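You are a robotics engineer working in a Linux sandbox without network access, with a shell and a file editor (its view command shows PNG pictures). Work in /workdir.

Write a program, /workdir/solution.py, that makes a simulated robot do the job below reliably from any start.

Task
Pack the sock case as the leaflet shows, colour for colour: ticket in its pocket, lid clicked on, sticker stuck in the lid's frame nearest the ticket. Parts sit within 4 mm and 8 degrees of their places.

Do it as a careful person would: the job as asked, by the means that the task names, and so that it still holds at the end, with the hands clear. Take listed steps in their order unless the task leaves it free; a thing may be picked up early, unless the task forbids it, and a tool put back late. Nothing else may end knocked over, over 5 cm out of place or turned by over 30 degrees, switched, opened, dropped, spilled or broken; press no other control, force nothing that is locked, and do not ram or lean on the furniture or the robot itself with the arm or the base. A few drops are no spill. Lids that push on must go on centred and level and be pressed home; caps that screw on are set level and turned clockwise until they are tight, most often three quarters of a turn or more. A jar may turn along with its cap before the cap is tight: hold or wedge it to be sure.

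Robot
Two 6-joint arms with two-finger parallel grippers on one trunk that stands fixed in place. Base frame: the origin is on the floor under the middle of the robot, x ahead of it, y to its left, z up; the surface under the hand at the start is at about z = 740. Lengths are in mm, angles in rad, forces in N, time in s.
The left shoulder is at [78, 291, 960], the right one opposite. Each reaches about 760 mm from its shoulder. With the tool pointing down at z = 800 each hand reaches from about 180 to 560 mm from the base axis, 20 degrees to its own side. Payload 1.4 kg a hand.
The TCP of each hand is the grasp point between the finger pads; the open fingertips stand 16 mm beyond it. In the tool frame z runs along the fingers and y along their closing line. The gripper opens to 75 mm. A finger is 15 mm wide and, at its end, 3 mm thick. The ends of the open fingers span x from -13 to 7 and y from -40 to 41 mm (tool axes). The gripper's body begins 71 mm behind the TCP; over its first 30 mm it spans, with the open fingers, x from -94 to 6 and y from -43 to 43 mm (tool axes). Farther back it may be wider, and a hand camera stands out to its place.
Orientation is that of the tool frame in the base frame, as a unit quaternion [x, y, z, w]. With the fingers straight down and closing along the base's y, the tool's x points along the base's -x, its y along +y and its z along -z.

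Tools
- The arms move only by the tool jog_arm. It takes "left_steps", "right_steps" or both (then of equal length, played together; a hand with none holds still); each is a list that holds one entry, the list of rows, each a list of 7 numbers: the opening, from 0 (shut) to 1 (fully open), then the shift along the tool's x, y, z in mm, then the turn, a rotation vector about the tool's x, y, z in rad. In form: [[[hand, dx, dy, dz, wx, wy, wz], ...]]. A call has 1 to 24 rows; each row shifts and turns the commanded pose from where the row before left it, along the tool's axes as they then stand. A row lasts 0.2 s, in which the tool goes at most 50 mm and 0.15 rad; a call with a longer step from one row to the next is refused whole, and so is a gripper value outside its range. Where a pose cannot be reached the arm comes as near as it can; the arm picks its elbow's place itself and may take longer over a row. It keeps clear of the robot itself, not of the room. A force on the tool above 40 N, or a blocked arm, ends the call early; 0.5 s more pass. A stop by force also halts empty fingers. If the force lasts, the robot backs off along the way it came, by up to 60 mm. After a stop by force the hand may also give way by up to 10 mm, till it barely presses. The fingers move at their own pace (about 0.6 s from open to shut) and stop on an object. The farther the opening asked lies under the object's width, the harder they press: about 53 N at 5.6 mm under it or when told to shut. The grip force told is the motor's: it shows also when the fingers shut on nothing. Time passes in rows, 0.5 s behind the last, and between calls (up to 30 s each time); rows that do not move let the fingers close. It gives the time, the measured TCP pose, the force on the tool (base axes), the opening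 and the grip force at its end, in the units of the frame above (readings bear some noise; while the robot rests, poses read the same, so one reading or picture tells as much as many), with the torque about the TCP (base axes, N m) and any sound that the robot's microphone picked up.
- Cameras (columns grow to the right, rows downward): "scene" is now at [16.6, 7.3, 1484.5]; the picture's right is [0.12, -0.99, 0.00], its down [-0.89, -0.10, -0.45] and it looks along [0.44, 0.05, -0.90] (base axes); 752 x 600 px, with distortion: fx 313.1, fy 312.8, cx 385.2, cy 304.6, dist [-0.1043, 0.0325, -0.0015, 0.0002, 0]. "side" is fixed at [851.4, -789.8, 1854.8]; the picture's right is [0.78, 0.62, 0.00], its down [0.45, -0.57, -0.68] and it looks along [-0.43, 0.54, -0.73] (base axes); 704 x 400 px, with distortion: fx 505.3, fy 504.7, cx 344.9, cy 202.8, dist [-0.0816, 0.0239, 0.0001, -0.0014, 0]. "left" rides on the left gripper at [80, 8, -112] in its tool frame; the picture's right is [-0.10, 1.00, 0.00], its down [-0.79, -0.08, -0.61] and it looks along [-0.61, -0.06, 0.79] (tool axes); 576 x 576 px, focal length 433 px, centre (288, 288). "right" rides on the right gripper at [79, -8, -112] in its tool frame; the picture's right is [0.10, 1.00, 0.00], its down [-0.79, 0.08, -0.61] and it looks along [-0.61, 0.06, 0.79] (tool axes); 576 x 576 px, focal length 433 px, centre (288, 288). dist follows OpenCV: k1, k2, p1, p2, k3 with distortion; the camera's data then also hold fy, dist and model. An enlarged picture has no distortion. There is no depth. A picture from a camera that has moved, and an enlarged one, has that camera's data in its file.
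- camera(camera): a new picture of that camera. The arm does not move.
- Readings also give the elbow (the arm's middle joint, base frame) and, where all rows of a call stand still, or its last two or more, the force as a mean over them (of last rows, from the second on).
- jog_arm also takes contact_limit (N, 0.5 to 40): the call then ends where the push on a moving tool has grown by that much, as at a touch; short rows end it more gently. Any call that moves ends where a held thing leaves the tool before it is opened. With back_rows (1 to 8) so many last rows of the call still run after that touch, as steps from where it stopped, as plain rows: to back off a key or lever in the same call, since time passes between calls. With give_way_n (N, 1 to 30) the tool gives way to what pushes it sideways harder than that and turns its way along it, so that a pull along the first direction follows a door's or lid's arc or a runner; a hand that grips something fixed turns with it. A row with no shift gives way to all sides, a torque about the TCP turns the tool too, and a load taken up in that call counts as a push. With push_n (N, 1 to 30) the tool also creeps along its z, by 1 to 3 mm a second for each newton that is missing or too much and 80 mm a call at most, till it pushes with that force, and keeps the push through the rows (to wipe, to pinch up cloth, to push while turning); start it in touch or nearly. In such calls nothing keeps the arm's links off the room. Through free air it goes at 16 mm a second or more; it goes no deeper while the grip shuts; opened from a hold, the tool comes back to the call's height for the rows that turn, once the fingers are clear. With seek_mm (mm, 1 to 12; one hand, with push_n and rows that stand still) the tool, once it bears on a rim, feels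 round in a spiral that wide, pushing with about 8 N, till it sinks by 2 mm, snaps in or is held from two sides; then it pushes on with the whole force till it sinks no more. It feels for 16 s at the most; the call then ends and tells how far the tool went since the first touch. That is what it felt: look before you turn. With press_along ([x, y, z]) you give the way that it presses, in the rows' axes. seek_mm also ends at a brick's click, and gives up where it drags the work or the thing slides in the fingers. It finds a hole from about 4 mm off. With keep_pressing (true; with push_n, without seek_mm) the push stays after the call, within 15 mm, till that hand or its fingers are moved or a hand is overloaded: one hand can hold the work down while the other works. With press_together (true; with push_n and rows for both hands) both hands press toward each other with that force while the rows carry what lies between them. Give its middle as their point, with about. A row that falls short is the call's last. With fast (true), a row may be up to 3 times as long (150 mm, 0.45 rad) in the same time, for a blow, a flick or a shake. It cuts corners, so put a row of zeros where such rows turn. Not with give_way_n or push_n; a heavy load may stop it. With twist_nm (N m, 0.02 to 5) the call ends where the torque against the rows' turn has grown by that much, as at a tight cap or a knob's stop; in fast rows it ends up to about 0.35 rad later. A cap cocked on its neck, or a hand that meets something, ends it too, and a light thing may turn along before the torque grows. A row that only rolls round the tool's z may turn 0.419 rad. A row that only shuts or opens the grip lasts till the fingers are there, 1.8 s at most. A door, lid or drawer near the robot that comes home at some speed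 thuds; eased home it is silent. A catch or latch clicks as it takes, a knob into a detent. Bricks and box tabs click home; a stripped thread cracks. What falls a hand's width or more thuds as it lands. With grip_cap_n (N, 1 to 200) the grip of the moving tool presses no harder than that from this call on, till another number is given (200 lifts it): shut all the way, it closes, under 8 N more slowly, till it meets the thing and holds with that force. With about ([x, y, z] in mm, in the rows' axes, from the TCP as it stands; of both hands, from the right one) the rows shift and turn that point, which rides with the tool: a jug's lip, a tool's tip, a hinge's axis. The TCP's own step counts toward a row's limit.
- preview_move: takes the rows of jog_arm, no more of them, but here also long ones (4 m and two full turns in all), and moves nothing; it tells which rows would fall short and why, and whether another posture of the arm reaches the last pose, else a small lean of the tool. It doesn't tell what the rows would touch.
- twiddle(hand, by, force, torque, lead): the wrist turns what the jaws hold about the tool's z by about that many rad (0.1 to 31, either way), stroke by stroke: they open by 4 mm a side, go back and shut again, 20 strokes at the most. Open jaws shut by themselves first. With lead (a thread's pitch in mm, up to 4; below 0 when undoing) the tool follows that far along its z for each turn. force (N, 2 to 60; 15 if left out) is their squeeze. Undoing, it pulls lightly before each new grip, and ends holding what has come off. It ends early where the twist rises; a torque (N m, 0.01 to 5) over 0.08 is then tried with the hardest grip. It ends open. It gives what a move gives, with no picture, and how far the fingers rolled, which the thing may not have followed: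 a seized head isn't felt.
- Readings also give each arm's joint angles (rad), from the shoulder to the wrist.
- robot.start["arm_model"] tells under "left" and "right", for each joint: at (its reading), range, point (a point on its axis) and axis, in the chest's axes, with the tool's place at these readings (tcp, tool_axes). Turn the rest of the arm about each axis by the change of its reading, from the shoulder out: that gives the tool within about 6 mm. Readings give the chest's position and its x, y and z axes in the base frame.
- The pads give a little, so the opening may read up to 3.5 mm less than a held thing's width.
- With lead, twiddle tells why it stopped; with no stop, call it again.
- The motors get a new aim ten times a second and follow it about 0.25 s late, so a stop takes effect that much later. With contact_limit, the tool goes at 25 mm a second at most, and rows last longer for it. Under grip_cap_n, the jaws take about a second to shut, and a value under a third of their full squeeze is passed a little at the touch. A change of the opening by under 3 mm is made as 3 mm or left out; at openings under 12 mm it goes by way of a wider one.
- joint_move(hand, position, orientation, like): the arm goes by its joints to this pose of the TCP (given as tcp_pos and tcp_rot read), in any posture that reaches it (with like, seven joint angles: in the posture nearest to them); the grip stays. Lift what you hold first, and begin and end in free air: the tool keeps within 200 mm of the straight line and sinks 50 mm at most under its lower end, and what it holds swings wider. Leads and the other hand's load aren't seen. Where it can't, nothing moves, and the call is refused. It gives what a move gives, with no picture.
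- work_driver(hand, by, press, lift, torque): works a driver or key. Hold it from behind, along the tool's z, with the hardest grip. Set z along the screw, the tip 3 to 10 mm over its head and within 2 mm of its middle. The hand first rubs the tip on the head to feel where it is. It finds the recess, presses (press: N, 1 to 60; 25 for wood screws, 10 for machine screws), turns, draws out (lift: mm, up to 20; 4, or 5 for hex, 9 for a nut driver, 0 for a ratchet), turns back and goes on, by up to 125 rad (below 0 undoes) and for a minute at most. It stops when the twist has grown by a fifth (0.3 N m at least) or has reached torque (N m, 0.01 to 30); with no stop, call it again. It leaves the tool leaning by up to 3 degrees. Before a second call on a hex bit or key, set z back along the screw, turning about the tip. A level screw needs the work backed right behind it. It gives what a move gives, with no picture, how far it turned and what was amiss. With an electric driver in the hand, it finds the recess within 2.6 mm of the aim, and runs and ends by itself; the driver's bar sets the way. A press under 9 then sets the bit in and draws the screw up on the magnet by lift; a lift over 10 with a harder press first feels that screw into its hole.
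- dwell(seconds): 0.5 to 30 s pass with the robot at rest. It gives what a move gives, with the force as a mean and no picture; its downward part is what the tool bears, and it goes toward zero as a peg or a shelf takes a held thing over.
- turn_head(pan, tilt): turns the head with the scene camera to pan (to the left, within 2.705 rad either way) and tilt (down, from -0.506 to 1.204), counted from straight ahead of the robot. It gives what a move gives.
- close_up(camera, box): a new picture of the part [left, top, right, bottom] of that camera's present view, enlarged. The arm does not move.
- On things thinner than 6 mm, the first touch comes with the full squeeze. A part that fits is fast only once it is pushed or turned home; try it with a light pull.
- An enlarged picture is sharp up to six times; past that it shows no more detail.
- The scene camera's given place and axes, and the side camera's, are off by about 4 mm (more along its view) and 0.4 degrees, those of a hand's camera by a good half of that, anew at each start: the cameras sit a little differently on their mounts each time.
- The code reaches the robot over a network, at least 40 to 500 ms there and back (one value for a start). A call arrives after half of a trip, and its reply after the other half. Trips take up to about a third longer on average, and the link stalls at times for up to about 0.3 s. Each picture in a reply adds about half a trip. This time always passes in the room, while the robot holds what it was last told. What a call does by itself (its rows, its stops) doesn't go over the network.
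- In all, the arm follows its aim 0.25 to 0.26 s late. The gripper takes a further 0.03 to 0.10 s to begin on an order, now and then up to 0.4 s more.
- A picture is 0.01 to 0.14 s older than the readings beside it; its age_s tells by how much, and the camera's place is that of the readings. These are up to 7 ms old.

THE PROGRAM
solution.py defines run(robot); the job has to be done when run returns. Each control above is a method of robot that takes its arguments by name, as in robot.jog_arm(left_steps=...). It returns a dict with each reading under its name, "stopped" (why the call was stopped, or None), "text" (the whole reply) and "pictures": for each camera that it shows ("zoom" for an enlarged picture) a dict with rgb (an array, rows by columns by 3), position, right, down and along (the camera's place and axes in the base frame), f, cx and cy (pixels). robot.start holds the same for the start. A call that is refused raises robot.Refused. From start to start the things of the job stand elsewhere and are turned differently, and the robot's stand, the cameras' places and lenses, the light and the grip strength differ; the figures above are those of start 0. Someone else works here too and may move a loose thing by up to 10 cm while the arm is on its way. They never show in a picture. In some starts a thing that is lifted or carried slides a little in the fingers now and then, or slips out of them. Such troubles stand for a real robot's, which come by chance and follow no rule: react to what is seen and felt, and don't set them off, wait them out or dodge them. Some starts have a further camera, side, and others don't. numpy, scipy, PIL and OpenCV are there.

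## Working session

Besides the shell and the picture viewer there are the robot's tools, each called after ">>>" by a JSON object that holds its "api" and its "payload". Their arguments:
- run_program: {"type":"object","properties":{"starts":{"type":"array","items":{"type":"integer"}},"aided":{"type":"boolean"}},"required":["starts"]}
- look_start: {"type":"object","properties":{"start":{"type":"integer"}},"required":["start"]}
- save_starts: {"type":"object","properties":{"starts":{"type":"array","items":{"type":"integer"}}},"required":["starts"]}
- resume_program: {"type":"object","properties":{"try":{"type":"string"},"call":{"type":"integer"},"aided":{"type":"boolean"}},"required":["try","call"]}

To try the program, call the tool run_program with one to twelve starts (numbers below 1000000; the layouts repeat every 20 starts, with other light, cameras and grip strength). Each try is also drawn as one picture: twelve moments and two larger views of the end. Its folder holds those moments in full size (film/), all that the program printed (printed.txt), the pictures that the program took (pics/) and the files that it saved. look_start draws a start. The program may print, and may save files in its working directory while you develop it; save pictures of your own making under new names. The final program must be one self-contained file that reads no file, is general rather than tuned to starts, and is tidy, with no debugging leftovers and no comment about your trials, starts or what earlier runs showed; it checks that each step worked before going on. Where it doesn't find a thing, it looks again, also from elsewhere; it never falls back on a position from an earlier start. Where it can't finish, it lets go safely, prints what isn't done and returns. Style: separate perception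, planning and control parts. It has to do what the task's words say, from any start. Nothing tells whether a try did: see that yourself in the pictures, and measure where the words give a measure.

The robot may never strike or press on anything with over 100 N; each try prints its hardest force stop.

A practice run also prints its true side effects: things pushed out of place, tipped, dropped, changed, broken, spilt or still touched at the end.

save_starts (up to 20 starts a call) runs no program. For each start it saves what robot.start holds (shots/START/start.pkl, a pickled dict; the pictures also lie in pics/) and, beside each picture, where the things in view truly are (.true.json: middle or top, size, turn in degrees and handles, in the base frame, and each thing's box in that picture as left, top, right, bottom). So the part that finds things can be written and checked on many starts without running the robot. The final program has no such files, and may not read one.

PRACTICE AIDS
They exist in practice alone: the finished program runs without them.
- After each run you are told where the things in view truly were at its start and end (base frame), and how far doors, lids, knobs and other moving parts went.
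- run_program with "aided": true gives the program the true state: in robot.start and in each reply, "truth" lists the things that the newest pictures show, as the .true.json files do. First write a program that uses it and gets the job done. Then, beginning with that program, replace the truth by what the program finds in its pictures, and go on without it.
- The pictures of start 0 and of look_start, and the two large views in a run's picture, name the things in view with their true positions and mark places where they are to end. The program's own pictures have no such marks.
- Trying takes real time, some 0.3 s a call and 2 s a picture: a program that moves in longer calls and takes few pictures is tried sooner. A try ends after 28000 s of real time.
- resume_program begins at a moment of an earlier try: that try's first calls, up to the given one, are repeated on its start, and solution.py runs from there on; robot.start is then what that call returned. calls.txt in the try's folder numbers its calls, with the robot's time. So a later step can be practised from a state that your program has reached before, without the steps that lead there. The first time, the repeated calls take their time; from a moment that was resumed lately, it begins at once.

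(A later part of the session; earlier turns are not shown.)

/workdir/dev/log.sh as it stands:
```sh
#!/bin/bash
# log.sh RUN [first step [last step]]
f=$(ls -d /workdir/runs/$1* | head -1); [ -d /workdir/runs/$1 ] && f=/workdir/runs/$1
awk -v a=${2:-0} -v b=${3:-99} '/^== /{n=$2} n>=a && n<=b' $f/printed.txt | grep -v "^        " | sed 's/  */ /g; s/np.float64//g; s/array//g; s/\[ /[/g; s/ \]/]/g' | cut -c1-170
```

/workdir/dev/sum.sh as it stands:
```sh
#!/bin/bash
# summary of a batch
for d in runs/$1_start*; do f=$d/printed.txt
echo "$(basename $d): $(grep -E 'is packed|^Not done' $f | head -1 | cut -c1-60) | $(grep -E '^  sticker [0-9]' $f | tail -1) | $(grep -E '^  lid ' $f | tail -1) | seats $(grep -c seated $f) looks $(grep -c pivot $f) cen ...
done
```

>>> {"api": "run_program", "payload": {"starts": [98,65,68,81,67,118,138,60]}}

```text
start 98: the program ran to its end; ended at 2182 s after 984 calls; force stops 0; side effects: none; picture: runs/040_start98/film.png
truly, at the start (base frame, mm): long divider middle [446.0, -210.0, 774.0], turned -90.0 degrees; long divider middle [421.0, -210.0, 774.0], turned -90.0 degrees; short divider middle [396.0, -210.0, 774.0], turned -90.0 degrees; short divider middle [371.0, -210.0, 774.0], turned -90.0 degrees; short divider middle [346.0, -210.0, 774.0], turned -90.0 degrees; pink ticket middle [321.0, -210.0, 786.0], turned -90.0 degrees; teal rolled face cloth middle [417.0, 370.0, 782.0], turned -120.0 degrees; white rolled face cloth middle [632.0, 427.0, 782.0], turned -122.0 degrees; white rolled face cloth middle [727.0, 522.0, 764.0], turned 83.0 degrees; teal rolled face cloth middle [348.0, 234.0, 782.0], turned 3.0 degrees; red sock roll middle [515.0, 346.0, 782.0], turned 98.0 degrees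; yellow sock roll middle [576.0, 528.0, 782.0], turned 168.0 degrees; red sock roll middle [496.0, 463.0, 782.0], turned -69.0 degrees; yellow sock roll middle [349.0, 451.0, 782.0], turned -84.0 degrees; black sock roll middle [610.0, 264.0, 782.0], turned -74.0 degrees; black sock roll middle [430.0, 262.0, 782.0], turned -23.0 degrees
truly, at the end (base frame, mm): long divider middle [553.0, 50.0, 774.0], turned -101.0 degrees; long divider middle [496.0, 61.0, 774.0], turned -101.0 degrees; short divider middle [535.0, 112.0, 774.0], turned -11.0 degrees; short divider middle [525.0, 56.0, 774.0], turned 169.0 degrees; short divider middle [513.0, -1.0, 774.0], turned 169.0 degrees; pink ticket middle [414.0, 78.0, 782.0], turned -101.0 degrees; teal rolled face cloth middle [596.0, 129.0, 786.0], turned -148.0 degrees; white rolled face cloth middle [586.0, 71.0, 786.0], turned -120.0 degrees; white rolled face cloth middle [576.0, 16.0, 786.0], turned 3.0 degrees; teal rolled face cloth middle [564.0, -41.0, 786.0], turned -12.0 degrees; red sock roll middle [518.0, 27.0, 786.0], turned 128.0 degrees; yellow sock roll middle [506.0, -30.0, 786.0], turned 138.0 degrees; red sock roll middle [540.0, 140.0, 786.0], turned -100.0 degrees; yellow sock roll middle [530.0, 84.0, 786.0], turned -81.0 degrees; black sock roll middle [471.0, 94.0, 786.0], turned -45.0 degrees; black sock roll middle [484.0, 151.0, 786.0], turned -39.0 degrees
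                                                                                                                                                                                                                                                                                                                                                                                                                                                                                                                                                                                                                                                                                                                                                                                                                                                                                                                                                                                                                                                                                                                                                                                                                                                                                                                                                                                                                                                                                                                                                                                                                                                                                                                                                                                                                                                                                                                                                                                                                                                                                                                                                                                                                                                                                                                                                                                                                                                                                                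                                     the sticker stuck in its frame: the left arm can't reach there

start 65: the program ran to its end; ended at 1613 s after 841 calls; force stops 0; side effects: none; picture: runs/040_start65/film.png
truly, at the start (base frame, mm): long divider middle [346.0, -310.0, 774.0], turned -90.0 degrees; long divider middle [321.0, -310.0, 774.0], turned -90.0 degrees; short divider middle [296.0, -310.0, 774.0], turned -90.0 degrees; short divider middle [271.0, -310.0, 774.0], turned -90.0 degrees; short divider middle [246.0, -310.0, 774.0], turned -90.0 degrees; pink ticket middle [221.0, -310.0, 786.0], turned -90.0 degrees; teal rolled face cloth middle [237.0, 185.0, 782.0], turned -81.0 degrees; white rolled face cloth middle [554.0, 203.0, 782.0], turned 9.0 degrees; white rolled face cloth middle [437.0, 420.0, 782.0], turned -8.0 degrees; teal rolled face cloth middle [320.0, 328.0, 782.0], turned 51.0 degrees; red sock roll middle [417.0, 324.0, 782.0], turned 2.0 degrees; yellow sock roll middle [510.0, 328.0, 782.0], turned 145.0 degrees; red sock roll middle [241.0, 278.0, 782.0], turned -73.0 degrees; yellow sock roll middle [534.0, 416.0, 782.0], turned -119.0 degrees; black sock roll middle [371.0, 242.0, 782.0], turned -22.0 degrees; black sock roll middle [273.0, 104.0, 782.0], turned -23.0 degrees
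truly, at the end (base frame, mm): long divider middle [486.0, -8.0, 774.0], turned 90.0 degrees; long divider middle [428.0, -7.0, 774.0], turned 90.0 degrees; short divider middle [456.0, 51.0, 774.0], turned 0.0 degrees; short divider middle [457.0, -7.0, 774.0], turned 0.0 degrees; short divider middle [458.0, -65.0, 774.0], turned -2.0 degrees; pink ticket middle [352.0, -8.0, 786.0], turned -90.0 degrees; teal rolled face cloth middle [516.0, -92.0, 786.0], turned -34.0 degrees; white rolled face cloth middle [516.0, -35.0, 786.0], turned -34.0 degrees; white rolled face cloth middle [515.0, 24.0, 786.0], turned -81.0 degrees; teal rolled face cloth middle [515.0, 79.0, 786.0], turned 22.0 degrees; red sock roll middle [454.0, 78.0, 786.0], turned -28.0 degrees; yellow sock roll middle [457.0, 21.0, 786.0], turned 100.0 degrees; red sock roll middle [456.0, -36.0, 786.0], turned -43.0 degrees; yellow sock roll middle [456.0, -94.0, 786.0], turned 167.0 degrees; black sock roll middle [399.0, 20.0, 786.0], turned -52.0 degrees; black sock roll middle [396.0, 79.0, 786.0], turned -13.0 degrees
                                                                                                                                                                                                                                                                                                                                                                                                                                                                                                                                                                                                                                                                                                                                                                                                                                                                                                                                                                                                                                                                                                                                                                                                                                                                                                                                    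                                                                                                                                                                                                                                                                                                                                                                                                                                                                                                                                                                                                                                                                                                            the lid clicked on: the right arm was stopped: stopped in row 23 (right hand): the held thing left the tool; t
the lid clicked on: the lid isn't found
the lid clicked on: the lid isn't found
the lid clicked on: the lid isn't found
the lid clicked on: the lid isn't found
the lid clicked on: the lid isn't found
the lid clicked on: the lid isn't found
the lid clicked on: the lid isn't found
the lid clicked on: the lid isn't found
the lid clicked on: the lid isn't found
Not done: the lid clicked on; the sticker stuck in its frame

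start 68: the program ran to its end; ended at 1549 s after 763 calls; force stops 0; side effects: none; picture: runs/040_start68/film.png
truly, at the start (base frame, mm): long divider middle [346.0, -410.0, 774.0], turned -90.0 degrees; long divider middle [321.0, -410.0, 774.0], turned -90.0 degrees; short divider middle [296.0, -410.0, 774.0], turned -90.0 degrees; short divider middle [271.0, -410.0, 774.0], turned -90.0 degrees; short divider middle [246.0, -410.0, 774.0], turned -90.0 degrees; pink ticket middle [221.0, -410.0, 786.0], turned -90.0 degrees; teal rolled face cloth middle [558.0, 59.0, 782.0], turned -65.0 degrees; white rolled face cloth middle [486.0, 58.0, 782.0], turned 97.0 degrees; white rolled face cloth middle [518.0, 321.0, 782.0], turned 57.0 degrees; teal rolled face cloth middle [274.0, 190.0, 782.0], turned -71.0 degrees; red sock roll middle [415.0, 146.0, 782.0], turned 98.0 degrees; yellow sock roll middle [555.0, 230.0, 782.0], turned -20.0 degrees; red sock roll middle [414.0, 327.0, 782.0], turned 27.0 degrees; yellow sock roll middle [479.0, 219.0, 782.0], turned -77.0 degrees; black sock roll middle [275.0, -16.0, 782.0], turned 62.0 degrees; black sock roll middle [301.0, 102.0, 782.0], turned -73.0 degrees
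truly, at the end (base frame, mm): long divider middle [485.0, -109.0, 774.0], turned 90.0 degrees; long divider middle [427.0, -110.0, 774.0], turned 90.0 degrees; short divider middle [457.0, -51.0, 774.0], turned 0.0 degrees; short divider middle [456.0, -109.0, 774.0], turned 0.0 degrees; short divider middle [456.0, -167.0, 774.0], turned 0.0 degrees; pink ticket middle [352.0, -112.0, 786.0], turned -90.0 degrees; teal rolled face cloth middle [514.0, -22.0, 786.0], turned -64.0 degrees; white rolled face cloth middle [516.0, -84.0, 786.0], turned 61.0 degrees; white rolled face cloth middle [515.0, -141.0, 786.0], turned -8.0 degrees; teal rolled face cloth middle [514.0, -196.0, 786.0], turned -87.0 degrees; red sock roll middle [456.0, -137.0, 786.0], turned 69.0 degrees; yellow sock roll middle [454.0, -196.0, 786.0], turned -64.0 degrees; red sock roll middle [454.0, -22.0, 786.0], turned -18.0 degrees; yellow sock roll middle [458.0, -80.0, 786.0], turned -120.0 degrees; black sock roll middle [398.0, -24.0, 786.0], turned 32.0 degrees; black sock roll middle [398.0, -82.0, 786.0], turned -74.0 degrees

start 81: the program ran to its end; ended at 1428 s after 725 calls; force stops 0; side effects: none; picture: runs/040_start81/film.png
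truly, at the start (base frame, mm): long divider middle [446.0, -210.0, 774.0], turned -90.0 degrees; long divider middle [421.0, -210.0, 774.0], turned -90.0 degrees; short divider middle [396.0, -210.0, 774.0], turned -90.0 degrees; short divider middle [371.0, -210.0, 774.0], turned -90.0 degrees; short divider middle [346.0, -210.0, 774.0], turned -90.0 degrees; pink ticket middle [321.0, -210.0, 786.0], turned -90.0 degrees; teal rolled face cloth middle [402.0, 335.0, 782.0], turned -88.0 degrees; white rolled face cloth middle [623.0, 337.0, 782.0], turned -26.0 degrees; white rolled face cloth middle [610.0, 510.0, 782.0], turned 4.0 degrees; teal rolled face cloth middle [371.0, 425.0, 782.0], turned -115.0 degrees; red sock roll middle [341.0, 313.0, 782.0], turned -3.0 degrees; yellow sock roll middle [575.0, 430.0, 782.0], turned -89.0 degrees; red sock roll middle [493.0, 519.0, 782.0], turned -7.0 degrees; yellow sock roll middle [505.0, 369.0, 782.0], turned 73.0 degrees; black sock roll middle [610.0, 264.0, 782.0], turned -74.0 degrees; black sock roll middle [397.0, 236.0, 782.0], turned -100.0 degrees
truly, at the end (base frame, mm): long divider middle [560.0, 54.0, 774.0], turned -97.0 degrees; long divider middle [502.0, 63.0, 774.0], turned -97.0 degrees; short divider middle [539.0, 117.0, 774.0], turned -8.0 degrees; short divider middle [532.0, 59.0, 774.0], turned 172.0 degrees; short divider middle [524.0, 1.0, 774.0], turned 173.0 degrees; pink ticket middle [427.0, 71.0, 786.0], turned -98.0 degrees; teal rolled face cloth middle [599.0, 138.0, 786.0], turned -102.0 degrees; white rolled face cloth middle [585.0, 24.0, 786.0], turned -56.0 degrees; white rolled face cloth middle [592.0, 81.0, 786.0], turned 5.0 degrees; teal rolled face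 cloth middle [576.0, -32.0, 786.0], turned 153.0 degrees; red sock roll middle [541.0, 146.0, 786.0], turned -17.0 degrees; yellow sock roll middle [533.0, 89.0, 786.0], turned -70.0 degrees; red sock roll middle [528.0, 31.0, 786.0], turned -96.0 degrees; yellow sock roll middle [520.0, -24.0, 786.0], turned -17.0 degrees; black sock roll middle [478.0, 96.0, 786.0], turned -43.0 degrees; black sock roll middle [485.0, 153.0, 786.0], turned -100.0 degrees
                                                                                                                                                                                                                                                                                                                                                                                                                                                                                                                                                                                                                                                                                                                                                                                                                                                                                                                                                                                                                                                                                                                                                                                                                                                                                                                                                                                                                                                                                                                                                                                                                                                                                                                                                                                                                                                                                                               a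 teal roll in its cell: the left arm was stopped: stopped in row 13 (left hand): the held thing left the tool
the lid clicked on: the right hand's camera doesn't show the lid where it should be
the lid clicked on: no hand can move the lid
the lid clicked on: no hand can move the lid
the lid clicked on: no hand can move the lid
the lid clicked on: no hand can move the lid
the lid clicked on: no hand can move the lid
the lid clicked on: no hand can move the lid
the lid clicked on: no hand can move the lid
the lid clicked on: no hand can move the lid
the lid clicked on: no hand can move the lid
Not done: the lid clicked on; the sticker stuck in its frame

start 67: the program ran to its end; ended at 1723 s after 793 calls; force stops 0; side effects: none; picture: runs/040_start67/film.png
truly, at the start (base frame, mm): long divider middle [346.0, -310.0, 774.0], turned -90.0 degrees; long divider middle [321.0, -310.0, 774.0], turned -90.0 degrees; short divider middle [296.0, -310.0, 774.0], turned -90.0 degrees; short divider middle [271.0, -310.0, 774.0], turned -90.0 degrees; short divider middle [246.0, -310.0, 774.0], turned -90.0 degrees; pink ticket middle [221.0, -310.0, 786.0], turned -90.0 degrees; teal rolled face cloth middle [320.0, 246.0, 782.0], turned -90.0 degrees; white rolled face cloth middle [435.0, 299.0, 782.0], turned 81.0 degrees; white rolled face cloth middle [531.0, 407.0, 782.0], turned 97.0 degrees; teal rolled face cloth middle [320.0, 328.0, 782.0], turned 51.0 degrees; red sock roll middle [387.0, 233.0, 782.0], turned 97.0 degrees; yellow sock roll middle [510.0, 328.0, 782.0], turned 145.0 degrees; red sock roll middle [394.0, 406.0, 782.0], turned -93.0 degrees; yellow sock roll middle [297.0, 410.0, 782.0], turned 78.0 degrees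; black sock roll middle [537.0, 167.0, 782.0], turned -46.0 degrees; black sock roll middle [246.0, 204.0, 782.0], turned -163.0 degrees
truly, at the end (base frame, mm): long divider middle [486.0, -10.0, 774.0], turned 90.0 degrees; long divider middle [428.0, -10.0, 774.0], turned 90.0 degrees; short divider middle [457.0, 47.0, 774.0], turned 0.0 degrees; short divider middle [457.0, -10.0, 774.0], turned 0.0 degrees; short divider middle [457.0, -67.0, 774.0], turned 0.0 degrees; pink ticket middle [353.0, -8.0, 786.0], turned -90.0 degrees; teal rolled face cloth middle [516.0, 78.0, 786.0], turned -105.0 degrees; white rolled face cloth middle [515.0, 21.0, 786.0], turned 18.0 degrees; white rolled face cloth middle [514.0, -37.0, 786.0], turned 22.0 degrees; teal rolled face cloth middle [514.0, -96.0, 786.0], turned -51.0 degrees; red sock roll middle [457.0, -38.0, 786.0], turned 67.0 degrees; yellow sock roll middle [455.0, 19.0, 786.0], turned 101.0 degrees; red sock roll middle [456.0, 79.0, 786.0], turned -137.0 degrees; yellow sock roll middle [457.0, -96.0, 786.0], turned -42.0 degrees; black sock roll middle [397.0, 20.0, 786.0], turned -75.0 degrees; black sock roll middle [399.0, 77.0, 786.0], turned -163.0 degrees
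                                                                                                                                                                                                                                                                                                                                                                                                                                                                                                                                                                                                                                                                                                                                                                                                                                                                                                                                                                                                                                                                                                                                                                                                                                                                                                                                                                                                                                                                                                                                                                                                                                                                                                                                                                                                                                                                                                                                                                                                                                                                                                                                                                                                                                                                                                                                                                                                                                                                                                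      a blue roll in its cell: the left hand's camera doesn't show the blue roll where it should be

start 118: the program ran to its end; ended at 1929 s after 980 calls; force stops 0; side effects: none; picture: runs/040_start118/film.png
truly, at the start (base frame, mm): long divider middle [446.0, -210.0, 774.0], turned -90.0 degrees; long divider middle [421.0, -210.0, 774.0], turned -90.0 degrees; short divider middle [396.0, -210.0, 774.0], turned -90.0 degrees; short divider middle [371.0, -210.0, 774.0], turned -90.0 degrees; short divider middle [346.0, -210.0, 774.0], turned -90.0 degrees; pink ticket middle [321.0, -210.0, 786.0], turned -90.0 degrees; teal rolled face cloth middle [417.0, 370.0, 782.0], turned -120.0 degrees; white rolled face cloth middle [632.0, 427.0, 782.0], turned -122.0 degrees; white rolled face cloth middle [727.0, 522.0, 764.0], turned 83.0 degrees; teal rolled face cloth middle [348.0, 234.0, 782.0], turned 3.0 degrees; red sock roll middle [515.0, 346.0, 782.0], turned 98.0 degrees; yellow sock roll middle [576.0, 528.0, 782.0], turned 168.0 degrees; red sock roll middle [496.0, 463.0, 782.0], turned -69.0 degrees; yellow sock roll middle [349.0, 451.0, 782.0], turned -84.0 degrees; black sock roll middle [610.0, 264.0, 782.0], turned -74.0 degrees; black sock roll middle [430.0, 262.0, 782.0], turned -23.0 degrees
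truly, at the end (base frame, mm): long divider middle [611.0, 174.0, 774.0], turned -67.0 degrees; long divider middle [559.0, 149.0, 774.0], turned -66.0 degrees; short divider middle [562.0, 215.0, 774.0], turned 25.0 degrees; short divider middle [585.0, 162.0, 774.0], turned -153.0 degrees; short divider middle [608.0, 109.0, 774.0], turned -153.0 degrees; pink ticket middle [489.0, 121.0, 786.0], turned -66.0 degrees; teal rolled face cloth middle [676.0, 115.0, 813.0], turned -168.0 degrees; white rolled face cloth middle [625.0, 210.0, 786.0], turned -100.0 degrees; white rolled face cloth middle [646.0, 164.0, 789.0], turned 57.0 degrees; teal rolled face cloth middle [602.0, 262.0, 786.0], turned 30.0 degrees; red sock roll middle [598.0, 134.0, 786.0], turned 60.0 degrees; yellow sock roll middle [617.0, 80.0, 786.0], turned 109.0 degrees; red sock roll middle [549.0, 240.0, 786.0], turned -70.0 degrees; yellow sock roll middle [574.0, 188.0, 786.0], turned -56.0 degrees; black sock roll middle [518.0, 167.0, 786.0], turned -9.0 degrees; black sock roll middle [496.0, 217.0, 786.0], turned -11.0 degrees
                                                                                                                                                                                                                                                                                                                                                                                                                                                                                                                                                                                                                                                                                                                                                                                                                                                                                                                                                                                                                                                                                                                                                                                                                                                                                                                   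                                                                                                                                                                                                                                                                                                                                                                                                                                                    a white roll stood up: no hand can move the lying white roll
a white roll stood up: no hand can move the lying white roll
a white roll stood up: no hand can move the lying white roll
a white roll stood up: no hand can move the lying white roll
a white roll stood up: no hand can move the lying white roll
a white roll stood up: no hand can move the lying white roll
a white roll stood up: no hand can move the lying white roll
a white roll stood up: no hand can move the lying white roll
a white roll stood up: no hand can move the lying white roll
a white roll stood up: the left arm was stopped: stopped in row 12 (left hand): the held thing left the tool; 
the lid clicked on: the lid rests on the case's rim
the lid clicked on: the right hand's camera doesn't show the case where it should be

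start 138: the program ran to its end; ended at 1819 s after 975 calls; force stops 0; side effects: none; picture: runs/040_start138/film.png
truly, at the start (base frame, mm): long divider middle [446.0, -210.0, 774.0], turned -90.0 degrees; long divider middle [421.0, -210.0, 774.0], turned -90.0 degrees; short divider middle [396.0, -210.0, 774.0], turned -90.0 degrees; short divider middle [371.0, -210.0, 774.0], turned -90.0 degrees; short divider middle [346.0, -210.0, 774.0], turned -90.0 degrees; pink ticket middle [321.0, -210.0, 786.0], turned -90.0 degrees; teal rolled face cloth middle [417.0, 370.0, 782.0], turned -120.0 degrees; white rolled face cloth middle [632.0, 427.0, 782.0], turned -122.0 degrees; white rolled face cloth middle [727.0, 522.0, 764.0], turned 83.0 degrees; teal rolled face cloth middle [348.0, 234.0, 782.0], turned 3.0 degrees; red sock roll middle [515.0, 346.0, 782.0], turned 98.0 degrees; yellow sock roll middle [576.0, 528.0, 782.0], turned 168.0 degrees; red sock roll middle [496.0, 463.0, 782.0], turned -69.0 degrees; yellow sock roll middle [349.0, 451.0, 782.0], turned -84.0 degrees; black sock roll middle [610.0, 264.0, 782.0], turned -74.0 degrees; black sock roll middle [430.0, 262.0, 782.0], turned -23.0 degrees
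truly, at the end (base frame, mm): long divider middle [563.0, 58.0, 774.0], turned -97.0 degrees; long divider middle [506.0, 65.0, 774.0], turned -97.0 degrees; short divider middle [541.0, 119.0, 774.0], turned -7.0 degrees; short divider middle [535.0, 61.0, 774.0], turned 173.0 degrees; short divider middle [527.0, 4.0, 774.0], turned 173.0 degrees; pink ticket middle [430.0, 74.0, 786.0], turned -97.0 degrees; teal rolled face cloth middle [581.0, -30.0, 786.0], turned 159.0 degrees; white rolled face cloth middle [595.0, 83.0, 786.0], turned -121.0 degrees; white rolled face cloth middle [589.0, 26.0, 786.0], turned -116.0 degrees; teal rolled face cloth middle [600.0, 142.0, 786.0], turned 2.0 degrees; red sock roll middle [531.0, 33.0, 786.0], turned 128.0 degrees; yellow sock roll middle [524.0, -23.0, 786.0], turned 80.0 degrees; red sock roll middle [543.0, 150.0, 786.0], turned -99.0 degrees; yellow sock roll middle [538.0, 91.0, 786.0], turned -82.0 degrees; black sock roll middle [478.0, 97.0, 786.0], turned -45.0 degrees; black sock roll middle [486.0, 158.0, 786.0], turned -40.0 degrees
                                                                                                                                                                                                                                                                                                                                                                                                                                                                                                                                                                                                                                                                                                                                                                                                                                                                                                                                                                                                                                                                                                                                                                                                                                                                                                                              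                                                                                                                                                                                                                                                                                                                                                                                                                                                                                                                                                                                                                                                                                                                                                                                                                                                                                                                                                                                                                                                                                                     a teal roll in its cell: the fingers don't get round the teal roll
a teal roll in its cell: the left hand's camera doesn't show the teal roll where it should be

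start 60: the program ran to its end; ended at 2493 s after 1224 calls; force stops 0; side effects: none; picture: runs/040_start60/film.png
truly, at the start (base frame, mm): long divider middle [346.0, -310.0, 774.0], turned -90.0 degrees; long divider middle [321.0, -310.0, 774.0], turned -90.0 degrees; short divider middle [296.0, -310.0, 774.0], turned -90.0 degrees; short divider middle [271.0, -310.0, 774.0], turned -90.0 degrees; short divider middle [246.0, -310.0, 774.0], turned -90.0 degrees; pink ticket middle [221.0, -310.0, 786.0], turned -90.0 degrees; teal rolled face cloth middle [297.0, 288.0, 782.0], turned -4.0 degrees; white rolled face cloth middle [447.0, 164.0, 782.0], turned -164.0 degrees; white rolled face cloth middle [499.0, 368.0, 782.0], turned 179.0 degrees; teal rolled face cloth middle [321.0, 367.0, 782.0], turned -179.0 degrees; red sock roll middle [415.0, 246.0, 782.0], turned 98.0 degrees; yellow sock roll middle [540.0, 285.0, 782.0], turned 10.0 degrees; red sock roll middle [415.0, 410.0, 782.0], turned -168.0 degrees; yellow sock roll middle [415.0, 328.0, 782.0], turned -121.0 degrees; black sock roll middle [258.0, 81.0, 782.0], turned 27.0 degrees; black sock roll middle [302.0, 176.0, 782.0], turned -7.0 degrees
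truly, at the end (base frame, mm): long divider middle [481.0, -11.0, 774.0], turned 89.0 degrees; long divider middle [424.0, -10.0, 774.0], turned 88.0 degrees; short divider middle [454.0, 47.0, 774.0], turned -1.0 degrees; short divider middle [453.0, -11.0, 774.0], turned -1.0 degrees; short divider middle [450.0, -69.0, 774.0], turned -3.0 degrees; pink ticket middle [346.0, -8.0, 786.0], turned -92.0 degrees; teal rolled face cloth middle [507.0, -99.0, 786.0], turned -3.0 degrees; white rolled face cloth middle [511.0, 17.0, 786.0], turned 152.0 degrees; white rolled face cloth middle [511.0, -40.0, 786.0], turned 109.0 degrees; teal rolled face cloth middle [513.0, 76.0, 786.0], turned 162.0 degrees; red sock roll middle [451.0, -37.0, 786.0], turned 55.0 degrees; yellow sock roll middle [450.0, -95.0, 786.0], turned -51.0 degrees; red sock roll middle [454.0, 76.0, 786.0], turned 147.0 degrees; yellow sock roll middle [453.0, 19.0, 786.0], turned -168.0 degrees; black sock roll middle [396.0, 78.0, 786.0], turned 43.0 degrees; black sock roll middle [393.0, 21.0, 786.0], turned -22.0 degrees
                                                                                                                                                                                                                                                                                                                                                                                                                                                                                                                                                                                                                                                                                                                                                                                                                                                                                                                                                                                                                                                                                                                                                                                                                                                                                                                                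                                                                                                                                                                                                                                                                                                                                                                                                                                                                                                                                                                                                                                                                                                                                                                                                                                                                                                                                                               the short divider in its place: the short divider doesn't go down
the short divider in its place: the short divider doesn't go down
a teal roll in its cell: the left hand's camera doesn't show the teal roll where it should be
a teal roll in its cell: the fingers don't get round the teal roll
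```

```bash
cd /workdir && dev/sum.sh 040 && for r in 65 81; do echo "## $r"; dev/log.sh 040_start$r 20 20 | cut -c1-150 | head -32; done
```

```text
040_start118: Not done: the lid clicked on; the sticker stuck in its frame |  |  | seats 8 looks 18 centrings 42 lays 0
040_start138: The case is packed. |   sticker 1.0 [-1.8  0.2  0.  -0.   0.  -0. ] |   lid [ 1.7  0.1 40.2 -0.  -0.  -0.2] | seats 6 looks 10 centrings 31 lays 2
040_start60: The case is packed. |   sticker 1.0 [-2.4  0.8  0.  -0.  -0.   0.7] |   lid [ 1.6  5.5 40.2 -0.   0.   0. ] | seats 6 looks 50 centrings 33 lays 4
040_start65: Not done: the lid clicked on; the sticker stuck in its frame |  |  | seats 8 looks 14 centrings 26 lays 0
040_start67: The case is packed. |   sticker 1.0 [0.6 0.3 0.  0.  0.  0. ] |   lid [ 1.6 -0.3 40.2 -0.  -0.  -0.4] | seats 6 looks 10 centrings 29 lays 3
040_start68: The case is packed. |   sticker 1.0 [-1.9 -0.9  0.   0.   0.  -0.4] |   lid [ 1.5 -0.4 40.2  0.   0.   0.1] | seats 6 looks 10 centrings 28 lays 3
040_start81: Not done: the lid clicked on; the sticker stuck in its frame |  |  | seats 6 looks 14 centrings 28 lays 0
040_start98: The case is packed. |   sticker 1.0 [-1.   0.8  0.   0.  -0.   0.1] |   lid [ 1.5  0.3 40.2 -0.  -0.   0.1] | seats 6 looks 10 centrings 31 lays 1
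## 65
== 20 the lid clicked on 1254.0
 find case [461.1 -7. 749. 0. 0. 0.4] 0.81
 find lid [467.8 -319.9 749. 0. 0. -0.1] 1.0
 plan lid right 1.0 pitch 15
 sight lid 0.83 164 [-1.7 -1. 0.5 -0.4 0.1 0.2]
 settle 1 [-0.3 0.5 -0.1 0.3 -0.2 -0.4]
 settle 0 [-0.9 -0.7 -1.1 -0.2 0.1 -0.1]
 gap 15.4 [-1.3 -0.4 -0.2 -0.1 -0.3 -0.1]
 ! stopped in row 23 (right hand): the held thing left the tool; the commanded pose is now the measured one
Working on the lid clicked on: the right arm was stopped: stopped in row 23 (right hand): the held thing left the tool; the commanded pose is now the 
 find case [461. -7. 749. 0. 0. 0.4] 0.76
 find lid [459.2 -315.6 749. 0. 0. 0.4] 0.11
 find lid [485. -196.4 749. 0. 0. -12.7] 0.18
 find lid [483.3 -203.6 749. 0. 0. -12.9] 0.2
 find lid [296.4 -315.9 749. 0. 0. -0.4] 0.25
 find lid [370.4 -286.8 749. 0. 0. -1.2] 0.2
 find lid [356.3 -298.1 749. 0. 0. -0.5] 0.21
 find lid [346.1 -286.3 749. 0. 0. -1.1] 0.21
 find lid [356.2 -297.7 749. 0. 0. -0.6] 0.21
 find lid [347.8 -316.2 749. 0. 0. 0.] 0.17
 find lid [356.1 -308.2 749. 0. 0. -0.5] 0.22
 find lid [292.7 -318.1 749. 0. 0. -1.] 0.28
 find lid [295.2 -326.3 749. 0. 0. -0.8] 0.34
 find lid [292.6 -318.1 749. 0. 0. -1.] 0.29
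 find lid [295.2 -326.3 749. 0. 0. -0.8] 0.33
 find lid [487.7 -184.5 749. 0. 0. -12.8] 0.2
 find lid [479.2 -184. 749. 0. 0. -8.9] 0.28
Working on the lid clicked on: the lid isn't found
 find case [461. -7. 749. 0. 0. 0.4] 0.75
 find lid [459.2 -315.6 749. 0. 0. 0.6] 0.12
 find lid [485. -196.5 749. 0. 0. -12.8] 0.18
 find lid [483.3 -203.7 749. 0. 0. -12.9] 0.19
## 81
== 20 the lid clicked on 1391.3
 find case [532.4 56.4 749. 0. 0. -7.6] 0.86
 find lid [564.9 -223.3 749. 0. 0. -0.1] 1.0
 plan lid right 0.51 pitch 45
 sight lid 0.51 64 [8. -2.4 -9.7 -0.1 -0.1 -0.1]
Working on the lid clicked on: the right hand's camera doesn't show the lid where it should be
 find case [532.4 56.5 749. 0. 0. -7.6] 0.85
 find lid [582.2 -232.5 749. 0. 0. -0.] 0.51
 find lid [582.3 -248.1 749. 0. 0. -0.] 1.0
 plan lid right -2.15 pitch 45
Working on the lid clicked on: no hand can move the lid
 find case [532.4 56.4 749. 0. 0. -7.6] 0.87
 find lid [582.2 -248.1 749. 0. 0. -0.] 1.0
 plan lid right -2.15 pitch 45
Working on the lid clicked on: no hand can move the lid
 find case [532.4 56.4 749. 0. 0. -7.6] 0.86
 find lid [582.2 -248.1 749. 0. 0. -0.] 1.0
 plan lid right -2.15 pitch 45
Working on the lid clicked on: no hand can move the lid
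 find case [532.4 56.4 749. 0. 0. -7.6] 0.87
 find lid [582.2 -248.1 749. 0. 0. -0.] 1.0
 plan lid right -2.15 pitch 45
Working on the lid clicked on: no hand can move the lid
 find case [532.3 56.5 749. 0. 0. -7.6] 0.86
 find lid [582.2 -248.1 749. 0. 0. -0.] 1.0
 plan lid right -2.15 pitch 45
Working on the lid clicked on: no hand can move the lid
 find case [532.4 56.4 749. 0. 0. -7.6] 0.87
 find lid [582.2 -248.1 749. 0. 0. -0.] 1.0
 plan lid right -2.15 pitch 45
Working on the lid clicked on: no hand can move the lid
 find case [532.3 56.5 749. 0. 0. -7.6] 0.87
```

```bash
cd /workdir; dev/sum.sh 040 | cut -c1-220 | head -90; wc -l src/*; ls runs | tail -12
```

```text
040_start118: Not done: the lid clicked on; the sticker stuck in its frame |  |  | seats 8 looks 18 centrings 42 lays 0
040_start138: The case is packed. |   sticker 1.0 [-1.8  0.2  0.  -0.   0.  -0. ] |   lid [ 1.7  0.1 40.2 -0.  -0.  -0.2] | seats 6 looks 10 centrings 31 lays 2
040_start60: The case is packed. |   sticker 1.0 [-2.4  0.8  0.  -0.  -0.   0.7] |   lid [ 1.6  5.5 40.2 -0.   0.   0. ] | seats 6 looks 50 centrings 33 lays 4
040_start65: Not done: the lid clicked on; the sticker stuck in its frame |  |  | seats 8 looks 14 centrings 26 lays 0
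040_start67: The case is packed. |   sticker 1.0 [0.6 0.3 0.  0.  0.  0. ] |   lid [ 1.6 -0.3 40.2 -0.  -0.  -0.4] | seats 6 looks 10 centrings 29 lays 3
040_start68: The case is packed. |   sticker 1.0 [-1.9 -0.9  0.   0.   0.  -0.4] |   lid [ 1.5 -0.4 40.2  0.   0.   0.1] | seats 6 looks 10 centrings 28 lays 3
040_start81: Not done: the lid clicked on; the sticker stuck in its frame |  |  | seats 6 looks 14 centrings 28 lays 0
040_start98: The case is packed. |   sticker 1.0 [-1.   0.8  0.   0.  -0.   0.1] |   lid [ 1.5  0.3 40.2 -0.  -0.   0.1] | seats 6 looks 10 centrings 31 lays 1
   101 src/a_geometry.py
    71 src/b_kinematics.py
   263 src/c_view.py
   191 src/d_shapes.py
   222 src/e_rolls.py
    57 src/f_calibration.py
   251 src/g_planning.py
   320 src/h_control.py
   297 src/j_bench.py
   171 src/k_job.py
   245 src/l_cards.py
   218 src/m_rolls.py
   212 src/n_lid.py
    68 src/o_run.py
  2687 total
039_start68
039_start70
039_start81
039_start98
040_start118
040_start138
040_start60
040_start65
040_start67
040_start68
040_start81
040_start98
```

```bash
cd /workdir; cat src/n_lid.py src/o_run.py
```

```text
class LidStep:
    """The lid goes over the nearest corner of the case first, then down level, and is pressed home."""

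    name = "the lid clicked on"

    def __init__(self, bench):
        self.bench, self.clicked = bench, False

    def take(self):
        bench = self.bench
        bench.find_case()
        bench.find_lid()
        move = feasible(plan_lid(bench.arms, bench.lid, lid_seat(bench.case, bench.lid), bench.obstacles()), "lid")
        arm, grasp = move.arm, inverse(bench.lid) @ move.pick
        arm.grip(HANDLE_GAP)
        arm.travel(raised(move.pick, 55), TRAVEL_HEIGHT)
        lid = bench.sight_lid(arm)
        hand = close_on(arm, lid @ grasp, lid, HANDLE_WIDTHS, "lid's handle", within=(1, 2, 1.2, 0.8, 0.8, 0.8))
        return Load(arm, pinched(hand, lid, grasp), inverse(bench.case) @ move.place @ inverse(grasp),
                    HANDLE_WIDTHS)

    def put(self, load):
        bench, arm = self.bench, load.arm
        signs = np.sign(apply(inverse(bench.case), arm.kinematics.base)) * (1, 1, 0)
        corner = pose(p=signs * (*CASE_OUTER, 0) + Z * LID_SEAT)

        def aim(case, out, height, rise):
            """The lid's leading corner that far out and over the rim, its neighbours higher by rise."""
            tilt = rise / 2 * np.array([-signs[1] / CASE_OUTER[1], signs[0] / CASE_OUTER[0], 0])
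            return load.hand(case @ pose(p=out * signs + Z * (CASE_RIM - LID_SEAT + height)) @ corner
                             @ turn(tilt) @ inverse(corner) @ load.place)

        over = aim(bench.case, 0, 32, 0)
        arm.carry(over, over[2, 3] + 8)
        view = arm.look()
        load.check(view, LID, "lid", (2, 0.5, 1.5, 0.6, 1.5, 0.6))
        case = bench.sight_case(arm, view, least=0.2)
        centre = load.held[:3, 3]
        clicks = arm.clicks
        arm.move(aim(case, 4.5, 4, 11), step=5)
        arm.settle(aim(case, 4.5, 4, 11), (0.8, 0.8, 1.2, 0.4, 0.4, 0.25), centre, case)
        arm.move(aim(case, 4.5, -7, 11), step=3, free=False)
        arm.settle(aim(case, 4.5, -7, 11), (1.2, 1.2, 1.2, 0.5, 0.5, 0.3), centre, case, 3)
        arm.move(aim(case, -5, -11, 11), aim(case, -5, -15, 11), step=2.5, free=False)
        print("   in", xyt(inverse(case @ load.place) @ load.pose), arm.force)  #D
        bench.scene.look(bench.case, (135, 150), 100)  #D
        arm.move(aim(case, -4, -15, 0), step=2, free=False)
        for wiggle in (0, 1, 1.8):
            arm.move(*[aim(case, -3, -15, 0) @ load.held @ level(*wiggle * np.array(way)) @ inverse(load.held)
                       for way in ((3, 0, 0, DEG), (0, 3, 0, -DEG), (-3, 0, 0, DEG), (0, -3, 0, -DEG)) if wiggle],
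                     aim(case, -1.5, -14, 0), step=2, free=False)
            print("   down", xyt(inverse(case @ load.place) @ load.pose), arm.force)  #D
            if apply(inverse(case @ load.place) @ load.pose, lattice((-90, 90), (-120, 120), (0,)))[:, 2].max() < 10:
                break
        else:
            raise Trouble("the lid rests on the case's rim")
        try:
            arm.press(35 if arm.clicks == clicks else 12, centre)
            self.clicked = arm.clicks > clicks
            print("   snap", self.clicked, xyt(inverse(case @ load.place) @ load.pose), arm.force)  #D
        finally:
            arm.grip(HANDLE_GAP)
        bench.lid = bench.case @ load.place
        arm.look()  #D
        arm.move(raised(arm.pose, 35), step=10, free=False)

    def done(self):
        bench = self.bench
        bench.find_case()
        bench.find_lid()
        print("  lid", xyt(inverse(bench.case) @ bench.lid))  #D
        return self.clicked and np.linalg.norm((bench.lid - bench.case)[:2, 3]) < 8


class StickerStep:
    """The sticker is peeled off its block by its free end, laid far end first, and pressed."""

    name = "the sticker stuck in its frame"
    PEEL_TILT, LAY_TILT, FREE = 60 * DEG, 30 * DEG, 55.0
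    DROOP = level(-1.6, 2.8, 0, -2 * DEG)  # what the head's camera makes of the far end's hanging down

    def __init__(self, bench):
        self.bench = bench
        self.laid = self.pressed = False

    def frame(self, lid):
        """The lid's frame that is nearest the ticket, in the case's sense."""
        back = np.sign(lid[:3, 0] @ self.bench.case[:3, 0])
        return lid @ turn(Z * np.pi * (back < 0)) @ shift(-FRAME_X, 0, LID_TOP)

    def take(self):
        bench, arm = self.bench, self.bench.left
        if self.laid:
            if not self.pressed:
                self.press()
            return None
        bench.find_lid()
        bench.find_block()
        source = locate(bench.shown, STICKER, bench.block @ STICKER_ON_BLOCK, spread(4, 4, yaw=3)).T
        print("  sticker", xyt(inverse(bench.block) @ source))  #D

        def hand(y, z, gap):
            return scooping(source, self.PEEL_TILT, y, z, gap)

        arm.grip(STICKER_GAP)
        arm.travel(hand(48, 22, STICKER_GAP), TRAVEL_HEIGHT + 30)
        source = bench.sight(arm, arm.look(), STICKER, source, spread(2, 2, 1, yaw=1), "sticker", 0.5).T
        arm.move(hand(44, 8, STICKER_GAP), hand(31, -14, STICKER_GAP), step=5)
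        arm.settle(hand(28, -14, STICKER_GAP), (1.2, 1.2, 1.5, 1.5, 1.5, 1.5))
        arm.move(hand(27, -4, 42), hand(22, 2, 30), step=4, gap=30, free=False, grip_cap_n=20)
        arm.move(hand(15, 7, 0), step=4, gap=0, free=False)
        arm.grip(0, 20)
        print("   gap", arm.gap, xyt(inverse(hand(15, 7, 0)) @ arm.pose))  #D
        arm.move(hand(4, 25, 0), hand(-6, 44, 0), hand(0, 75, 0), step=4, free=False)
        return Load(arm, inverse(scooping(np.eye(4), 0, self.FREE - STICKER_HALF[1], 0, 0)), None, PAPER_WIDTHS)

    def aim(self, load, frame, height, free=None):
        """The hand with the sticker tipped up about its far end, or with only a free length off the lid."""
        far, lying = shift(y=-STICKER_HALF[1]), 0 if free is None else self.FREE - free
        return load.hand(frame @ shift(0, lying, height) @ far @ turn(X * self.LAY_TILT)
                         @ shift(y=-lying) @ inverse(far))

    def error(self, load, frame, shape, T):
        """How the sticker, expected at T, lies off in the frame's plane, as the head's camera shows it.

        frame and T are poses by the hand's reckoning.
        """
        bench = self.bench
        shown = self.frame(bench.lid)
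        view, true = bench.scene.look(shown @ shift(z=-10), (60, 80), 60), shown @ inverse(frame)
        cover_gripper(view, true @ load.arm.pose, 0)
        fit = locate(view, shape, true @ T, spread(3, 3, yaw=2.5, axes=shown), draws=2000)
        print("   sticker off", round(fit.share, 2), fit.count, xyt(inverse(shown) @ fit.T @ inverse(true @ T) @ shown), xyt(inverse(frame) @ T))  #D
        dump("stheld", view, (shape, fit.T))  #D
        if fit.share < 0.4 * bench.strictness:
            load.unseen += 1
            raise Trouble("the sticker isn't seen in the hand")
        return inverse(shown) @ fit.T @ inverse(true @ T) @ shown

    def put(self, load):
        bench, arm = self.bench, load.arm
        arm.travel(self.aim(load, self.frame(bench.lid), 25), TRAVEL_HEIGHT)
        frame = target = self.frame(bench.sight_lid(arm, 0.4))
        tip = apply(load.held, (0, -STICKER_HALF[1], 0))
        arm.move(self.aim(load, frame, 6), step=4)
        target = frame @ inverse(self.error(load, frame, STICKER, load.pose)) @ self.DROOP
        for attempt in range(4):
            arm.settle(self.aim(load, target, 6), (0.7, 0.7, 1.2, 1, 1, 0.7), tip, tries=6)
            arm.move(self.aim(load, target, -1), self.aim(load, target, 0, 20), step=2.5, free=False)
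            print("   lying", xyt(inverse(target) @ arm.pose @ inverse(self.aim(load, target, 0, 20)) @ target))  #D
            off = self.error(load, frame, STICKER_END, frame)
            if attempt == 3 or np.linalg.norm(off[:2, 3]) < 2.0 and abs(heading(off)) < 3.5 * DEG:
                break
            arm.move(self.aim(load, target, 0), self.aim(load, target, 14), step=3, free=False)
            target = target @ inverse(off)
            arm.move(self.aim(load, target, 6), step=3, free=False)
        self.let_go(arm, frame)
        self.press()

    def let_go(self, arm, frame):
        """The other hand holds the far end down, so that the glue comes off the finger and not off the lid."""
        bench = self.bench
        spot = apply(self.frame(bench.lid), (0, -24, 0))
        move = feasible(plan_press([bench.right], spot, spot, bench.obstacles() + hand_obstacles(arm.pose)),
                        "fingertips onto the sticker")
        helper = move.arm
        helper.grip(0)
        helper.travel(raised(move.pick, 40), TRAVEL_HEIGHT)
        helper.move(raised(move.pick, 12), step=6)
        helper.settle(raised(move.pick, 12), (2, 2, 2, 3, 3, 3), tries=4)
        helper.move(raised(move.pick, -15), step=3, free=False)
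        print("   holding", xyt(inverse(move.pick) @ helper.pose)[:3], helper.force)  #D
        bench.scene.look(self.frame(bench.lid), (120, 200), 150)  #D
        arm.grip(14)
        self.laid = True
        arm.move(frame @ shift(0, 28, 4) @ inverse(frame) @ arm.pose, step=3, free=False)
        arm.move(frame @ shift(0, 30, 50) @ inverse(frame) @ arm.pose, free=False)
        helper.move(raised(move.pick, 40), step=8, free=False)
        helper.grip(CARD_GAP)
        bench.stand_back(); self.done()  #D

    def press(self):
        """Presses the sticker down with the shut fingertips, from its far end to its near one."""
        bench = self.bench
        bench.stand_back()
        frame = self.frame(bench.lid)
        spots = apply(frame, [(9 * (-1) ** k, y, 0) for k, y in enumerate(np.linspace(-30, 30, 9))])
        move = feasible(plan_press(bench.arms, spots[0], spots[-1], bench.obstacles()), "fingertips onto the sticker")
        arm = move.arm
        arm.grip(0)
        arm.travel(raised(move.pick, 40), TRAVEL_HEIGHT)
        seen = bench.sight_lid(arm, 0.3) @ inverse(bench.lid)
        for spot in spots:
            hand = seen @ pose(p=spot - spots[0]) @ move.pick
            arm.move(raised(hand, 9), step=8, free=False)
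            arm.move(raised(hand, -13), step=4, free=False)
            print("   pressed", xyt(inverse(hand) @ arm.pose)[:3], arm.force)  #D
            arm.move(raised(hand, 12), step=8, free=False)
        arm.move(raised(arm.pose, 30), free=False)
        self.pressed = True
        arm.grip(CARD_GAP)

    def done(self):
        bench = self.bench
        bench.find_lid()
        frame = self.frame(bench.lid)
        fit = locate(bench.shown, STUCK_STICKER, frame, spread(4, 4, yaw=4))
        off = inverse(frame) @ fit.T
        print("  sticker", round(fit.share, 2), xyt(off))  #D
        dump("stuck", bench.shown, (STUCK_STICKER, fit.T))  #D
        return (self.pressed and fit.share > 0.4 and np.linalg.norm(off[:2, 3]) < 4
                and abs(heading(off)) < 8 * DEG)
def leaflet_steps(bench):
    """The steps in the leaflet's order; its rows of rolls run from the back, each from the left."""
    rows = (("teal", "white", "white", "teal"), ("red", "yellow", "red", "yellow"),
            ("black", "black", "blue", "blue"))
    steps = [Preparation(bench)]
    steps += [DividerStep(bench, card, level(x, 0, CASE_FLOOR), 38)
              for card, x in zip(LONG_DIVIDERS, (29, -29))]
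    steps += [DividerStep(bench, card, level(0, y, CASE_FLOOR, np.pi / 2), 27)
              for card, y in zip(SHORT_DIVIDERS, (58, 0, -58))]
    cells = [(colour, shift(x, y, CASE_FLOOR + ROLL_HALF))
             for x, row in zip((58, 0, -58), rows) for y, colour in zip((87, 29, -29, -87), row)]
    return steps + [RollsStep(bench, cells), TicketStep(bench), LidStep(bench), StickerStep(bench)]


def perform(bench, step, attempts=10):
    """Takes, puts and looks till the step is seen to be done; after trouble it looks afresh."""
    load, troubles = None, 0
    for _ in range(attempts):
        bench.strictness = 1.0 if troubles < 2 else 0.65
        try:
            if load is not None and load.kept():
                bench.stand_back()
                bench.find_case()
            else:
                bench.open_hands()
                bench.stand_back()
                load = step.take()
            if load is not None:
                step.put(load)
            bench.stand_back()
            if step.done():
                return True
        except (Trouble, bench.robot.Refused) as trouble:
            print(f"Working on {step.name}: {trouble}")
            troubles += 1
    try:
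        if load is not None and load.kept():
            load.put_back()
        bench.stand_back()
    except (Trouble, bench.robot.Refused) as trouble:
        print(f"Clearing the hands: {trouble}")
    return False


def run(robot):
    bench = Bench(robot)
    steps = leaflet_steps(bench)
    import pickle; pickle.dump(robot.start, open("start.pkl", "wb"))  #D
    for index, step in enumerate(steps):
        label = index + 12 * (index > 6)  #D
        if ONLY and label not in ONLY: continue  #D
        print("==", label, step.name, max(a.time for a in bench.arms))  #D
        keep(bench, steps[6], label)  #D
        if not perform(bench, step, 4 if isinstance(step, RollsStep) else 10):
            print("Not done:", "; ".join(step.name for step in steps[index:]))
            return
    print("The case is packed.")


ONLY = None  #D
def keep(bench, rolls, index):  #D
    import pickle  #D
    skip = ("robot", "kinematics", "calibration", "trail")  #D
    arms = [({k: v for k, v in a.__dict__.items() if k not in skip}, {k: v for k, v in a.calibration.__dict__.items() if k not in skip}, a.trail.__dict__) for a in bench.arms]  #D
    state = {k: v for k, v in bench.__dict__.items() if k not in ("robot", "left", "right", "arms", "scene", "racked", "loose", "shown")}  #D
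    state["rolls"] = [(s.released and (s.released[0].side, *s.released[1:]), s.sense, s.tolerance) for s in rolls.cells]  #D
    state["drift"], state["white"] = rolls.drift, bench.scene.white  #D
    pickle.dump((arms, state, bench.scene.correction, [c.slot for c in bench.racked], max(a.time for a in bench.arms)), open("state%02d.pkl" % index, "wb"))  #D
```

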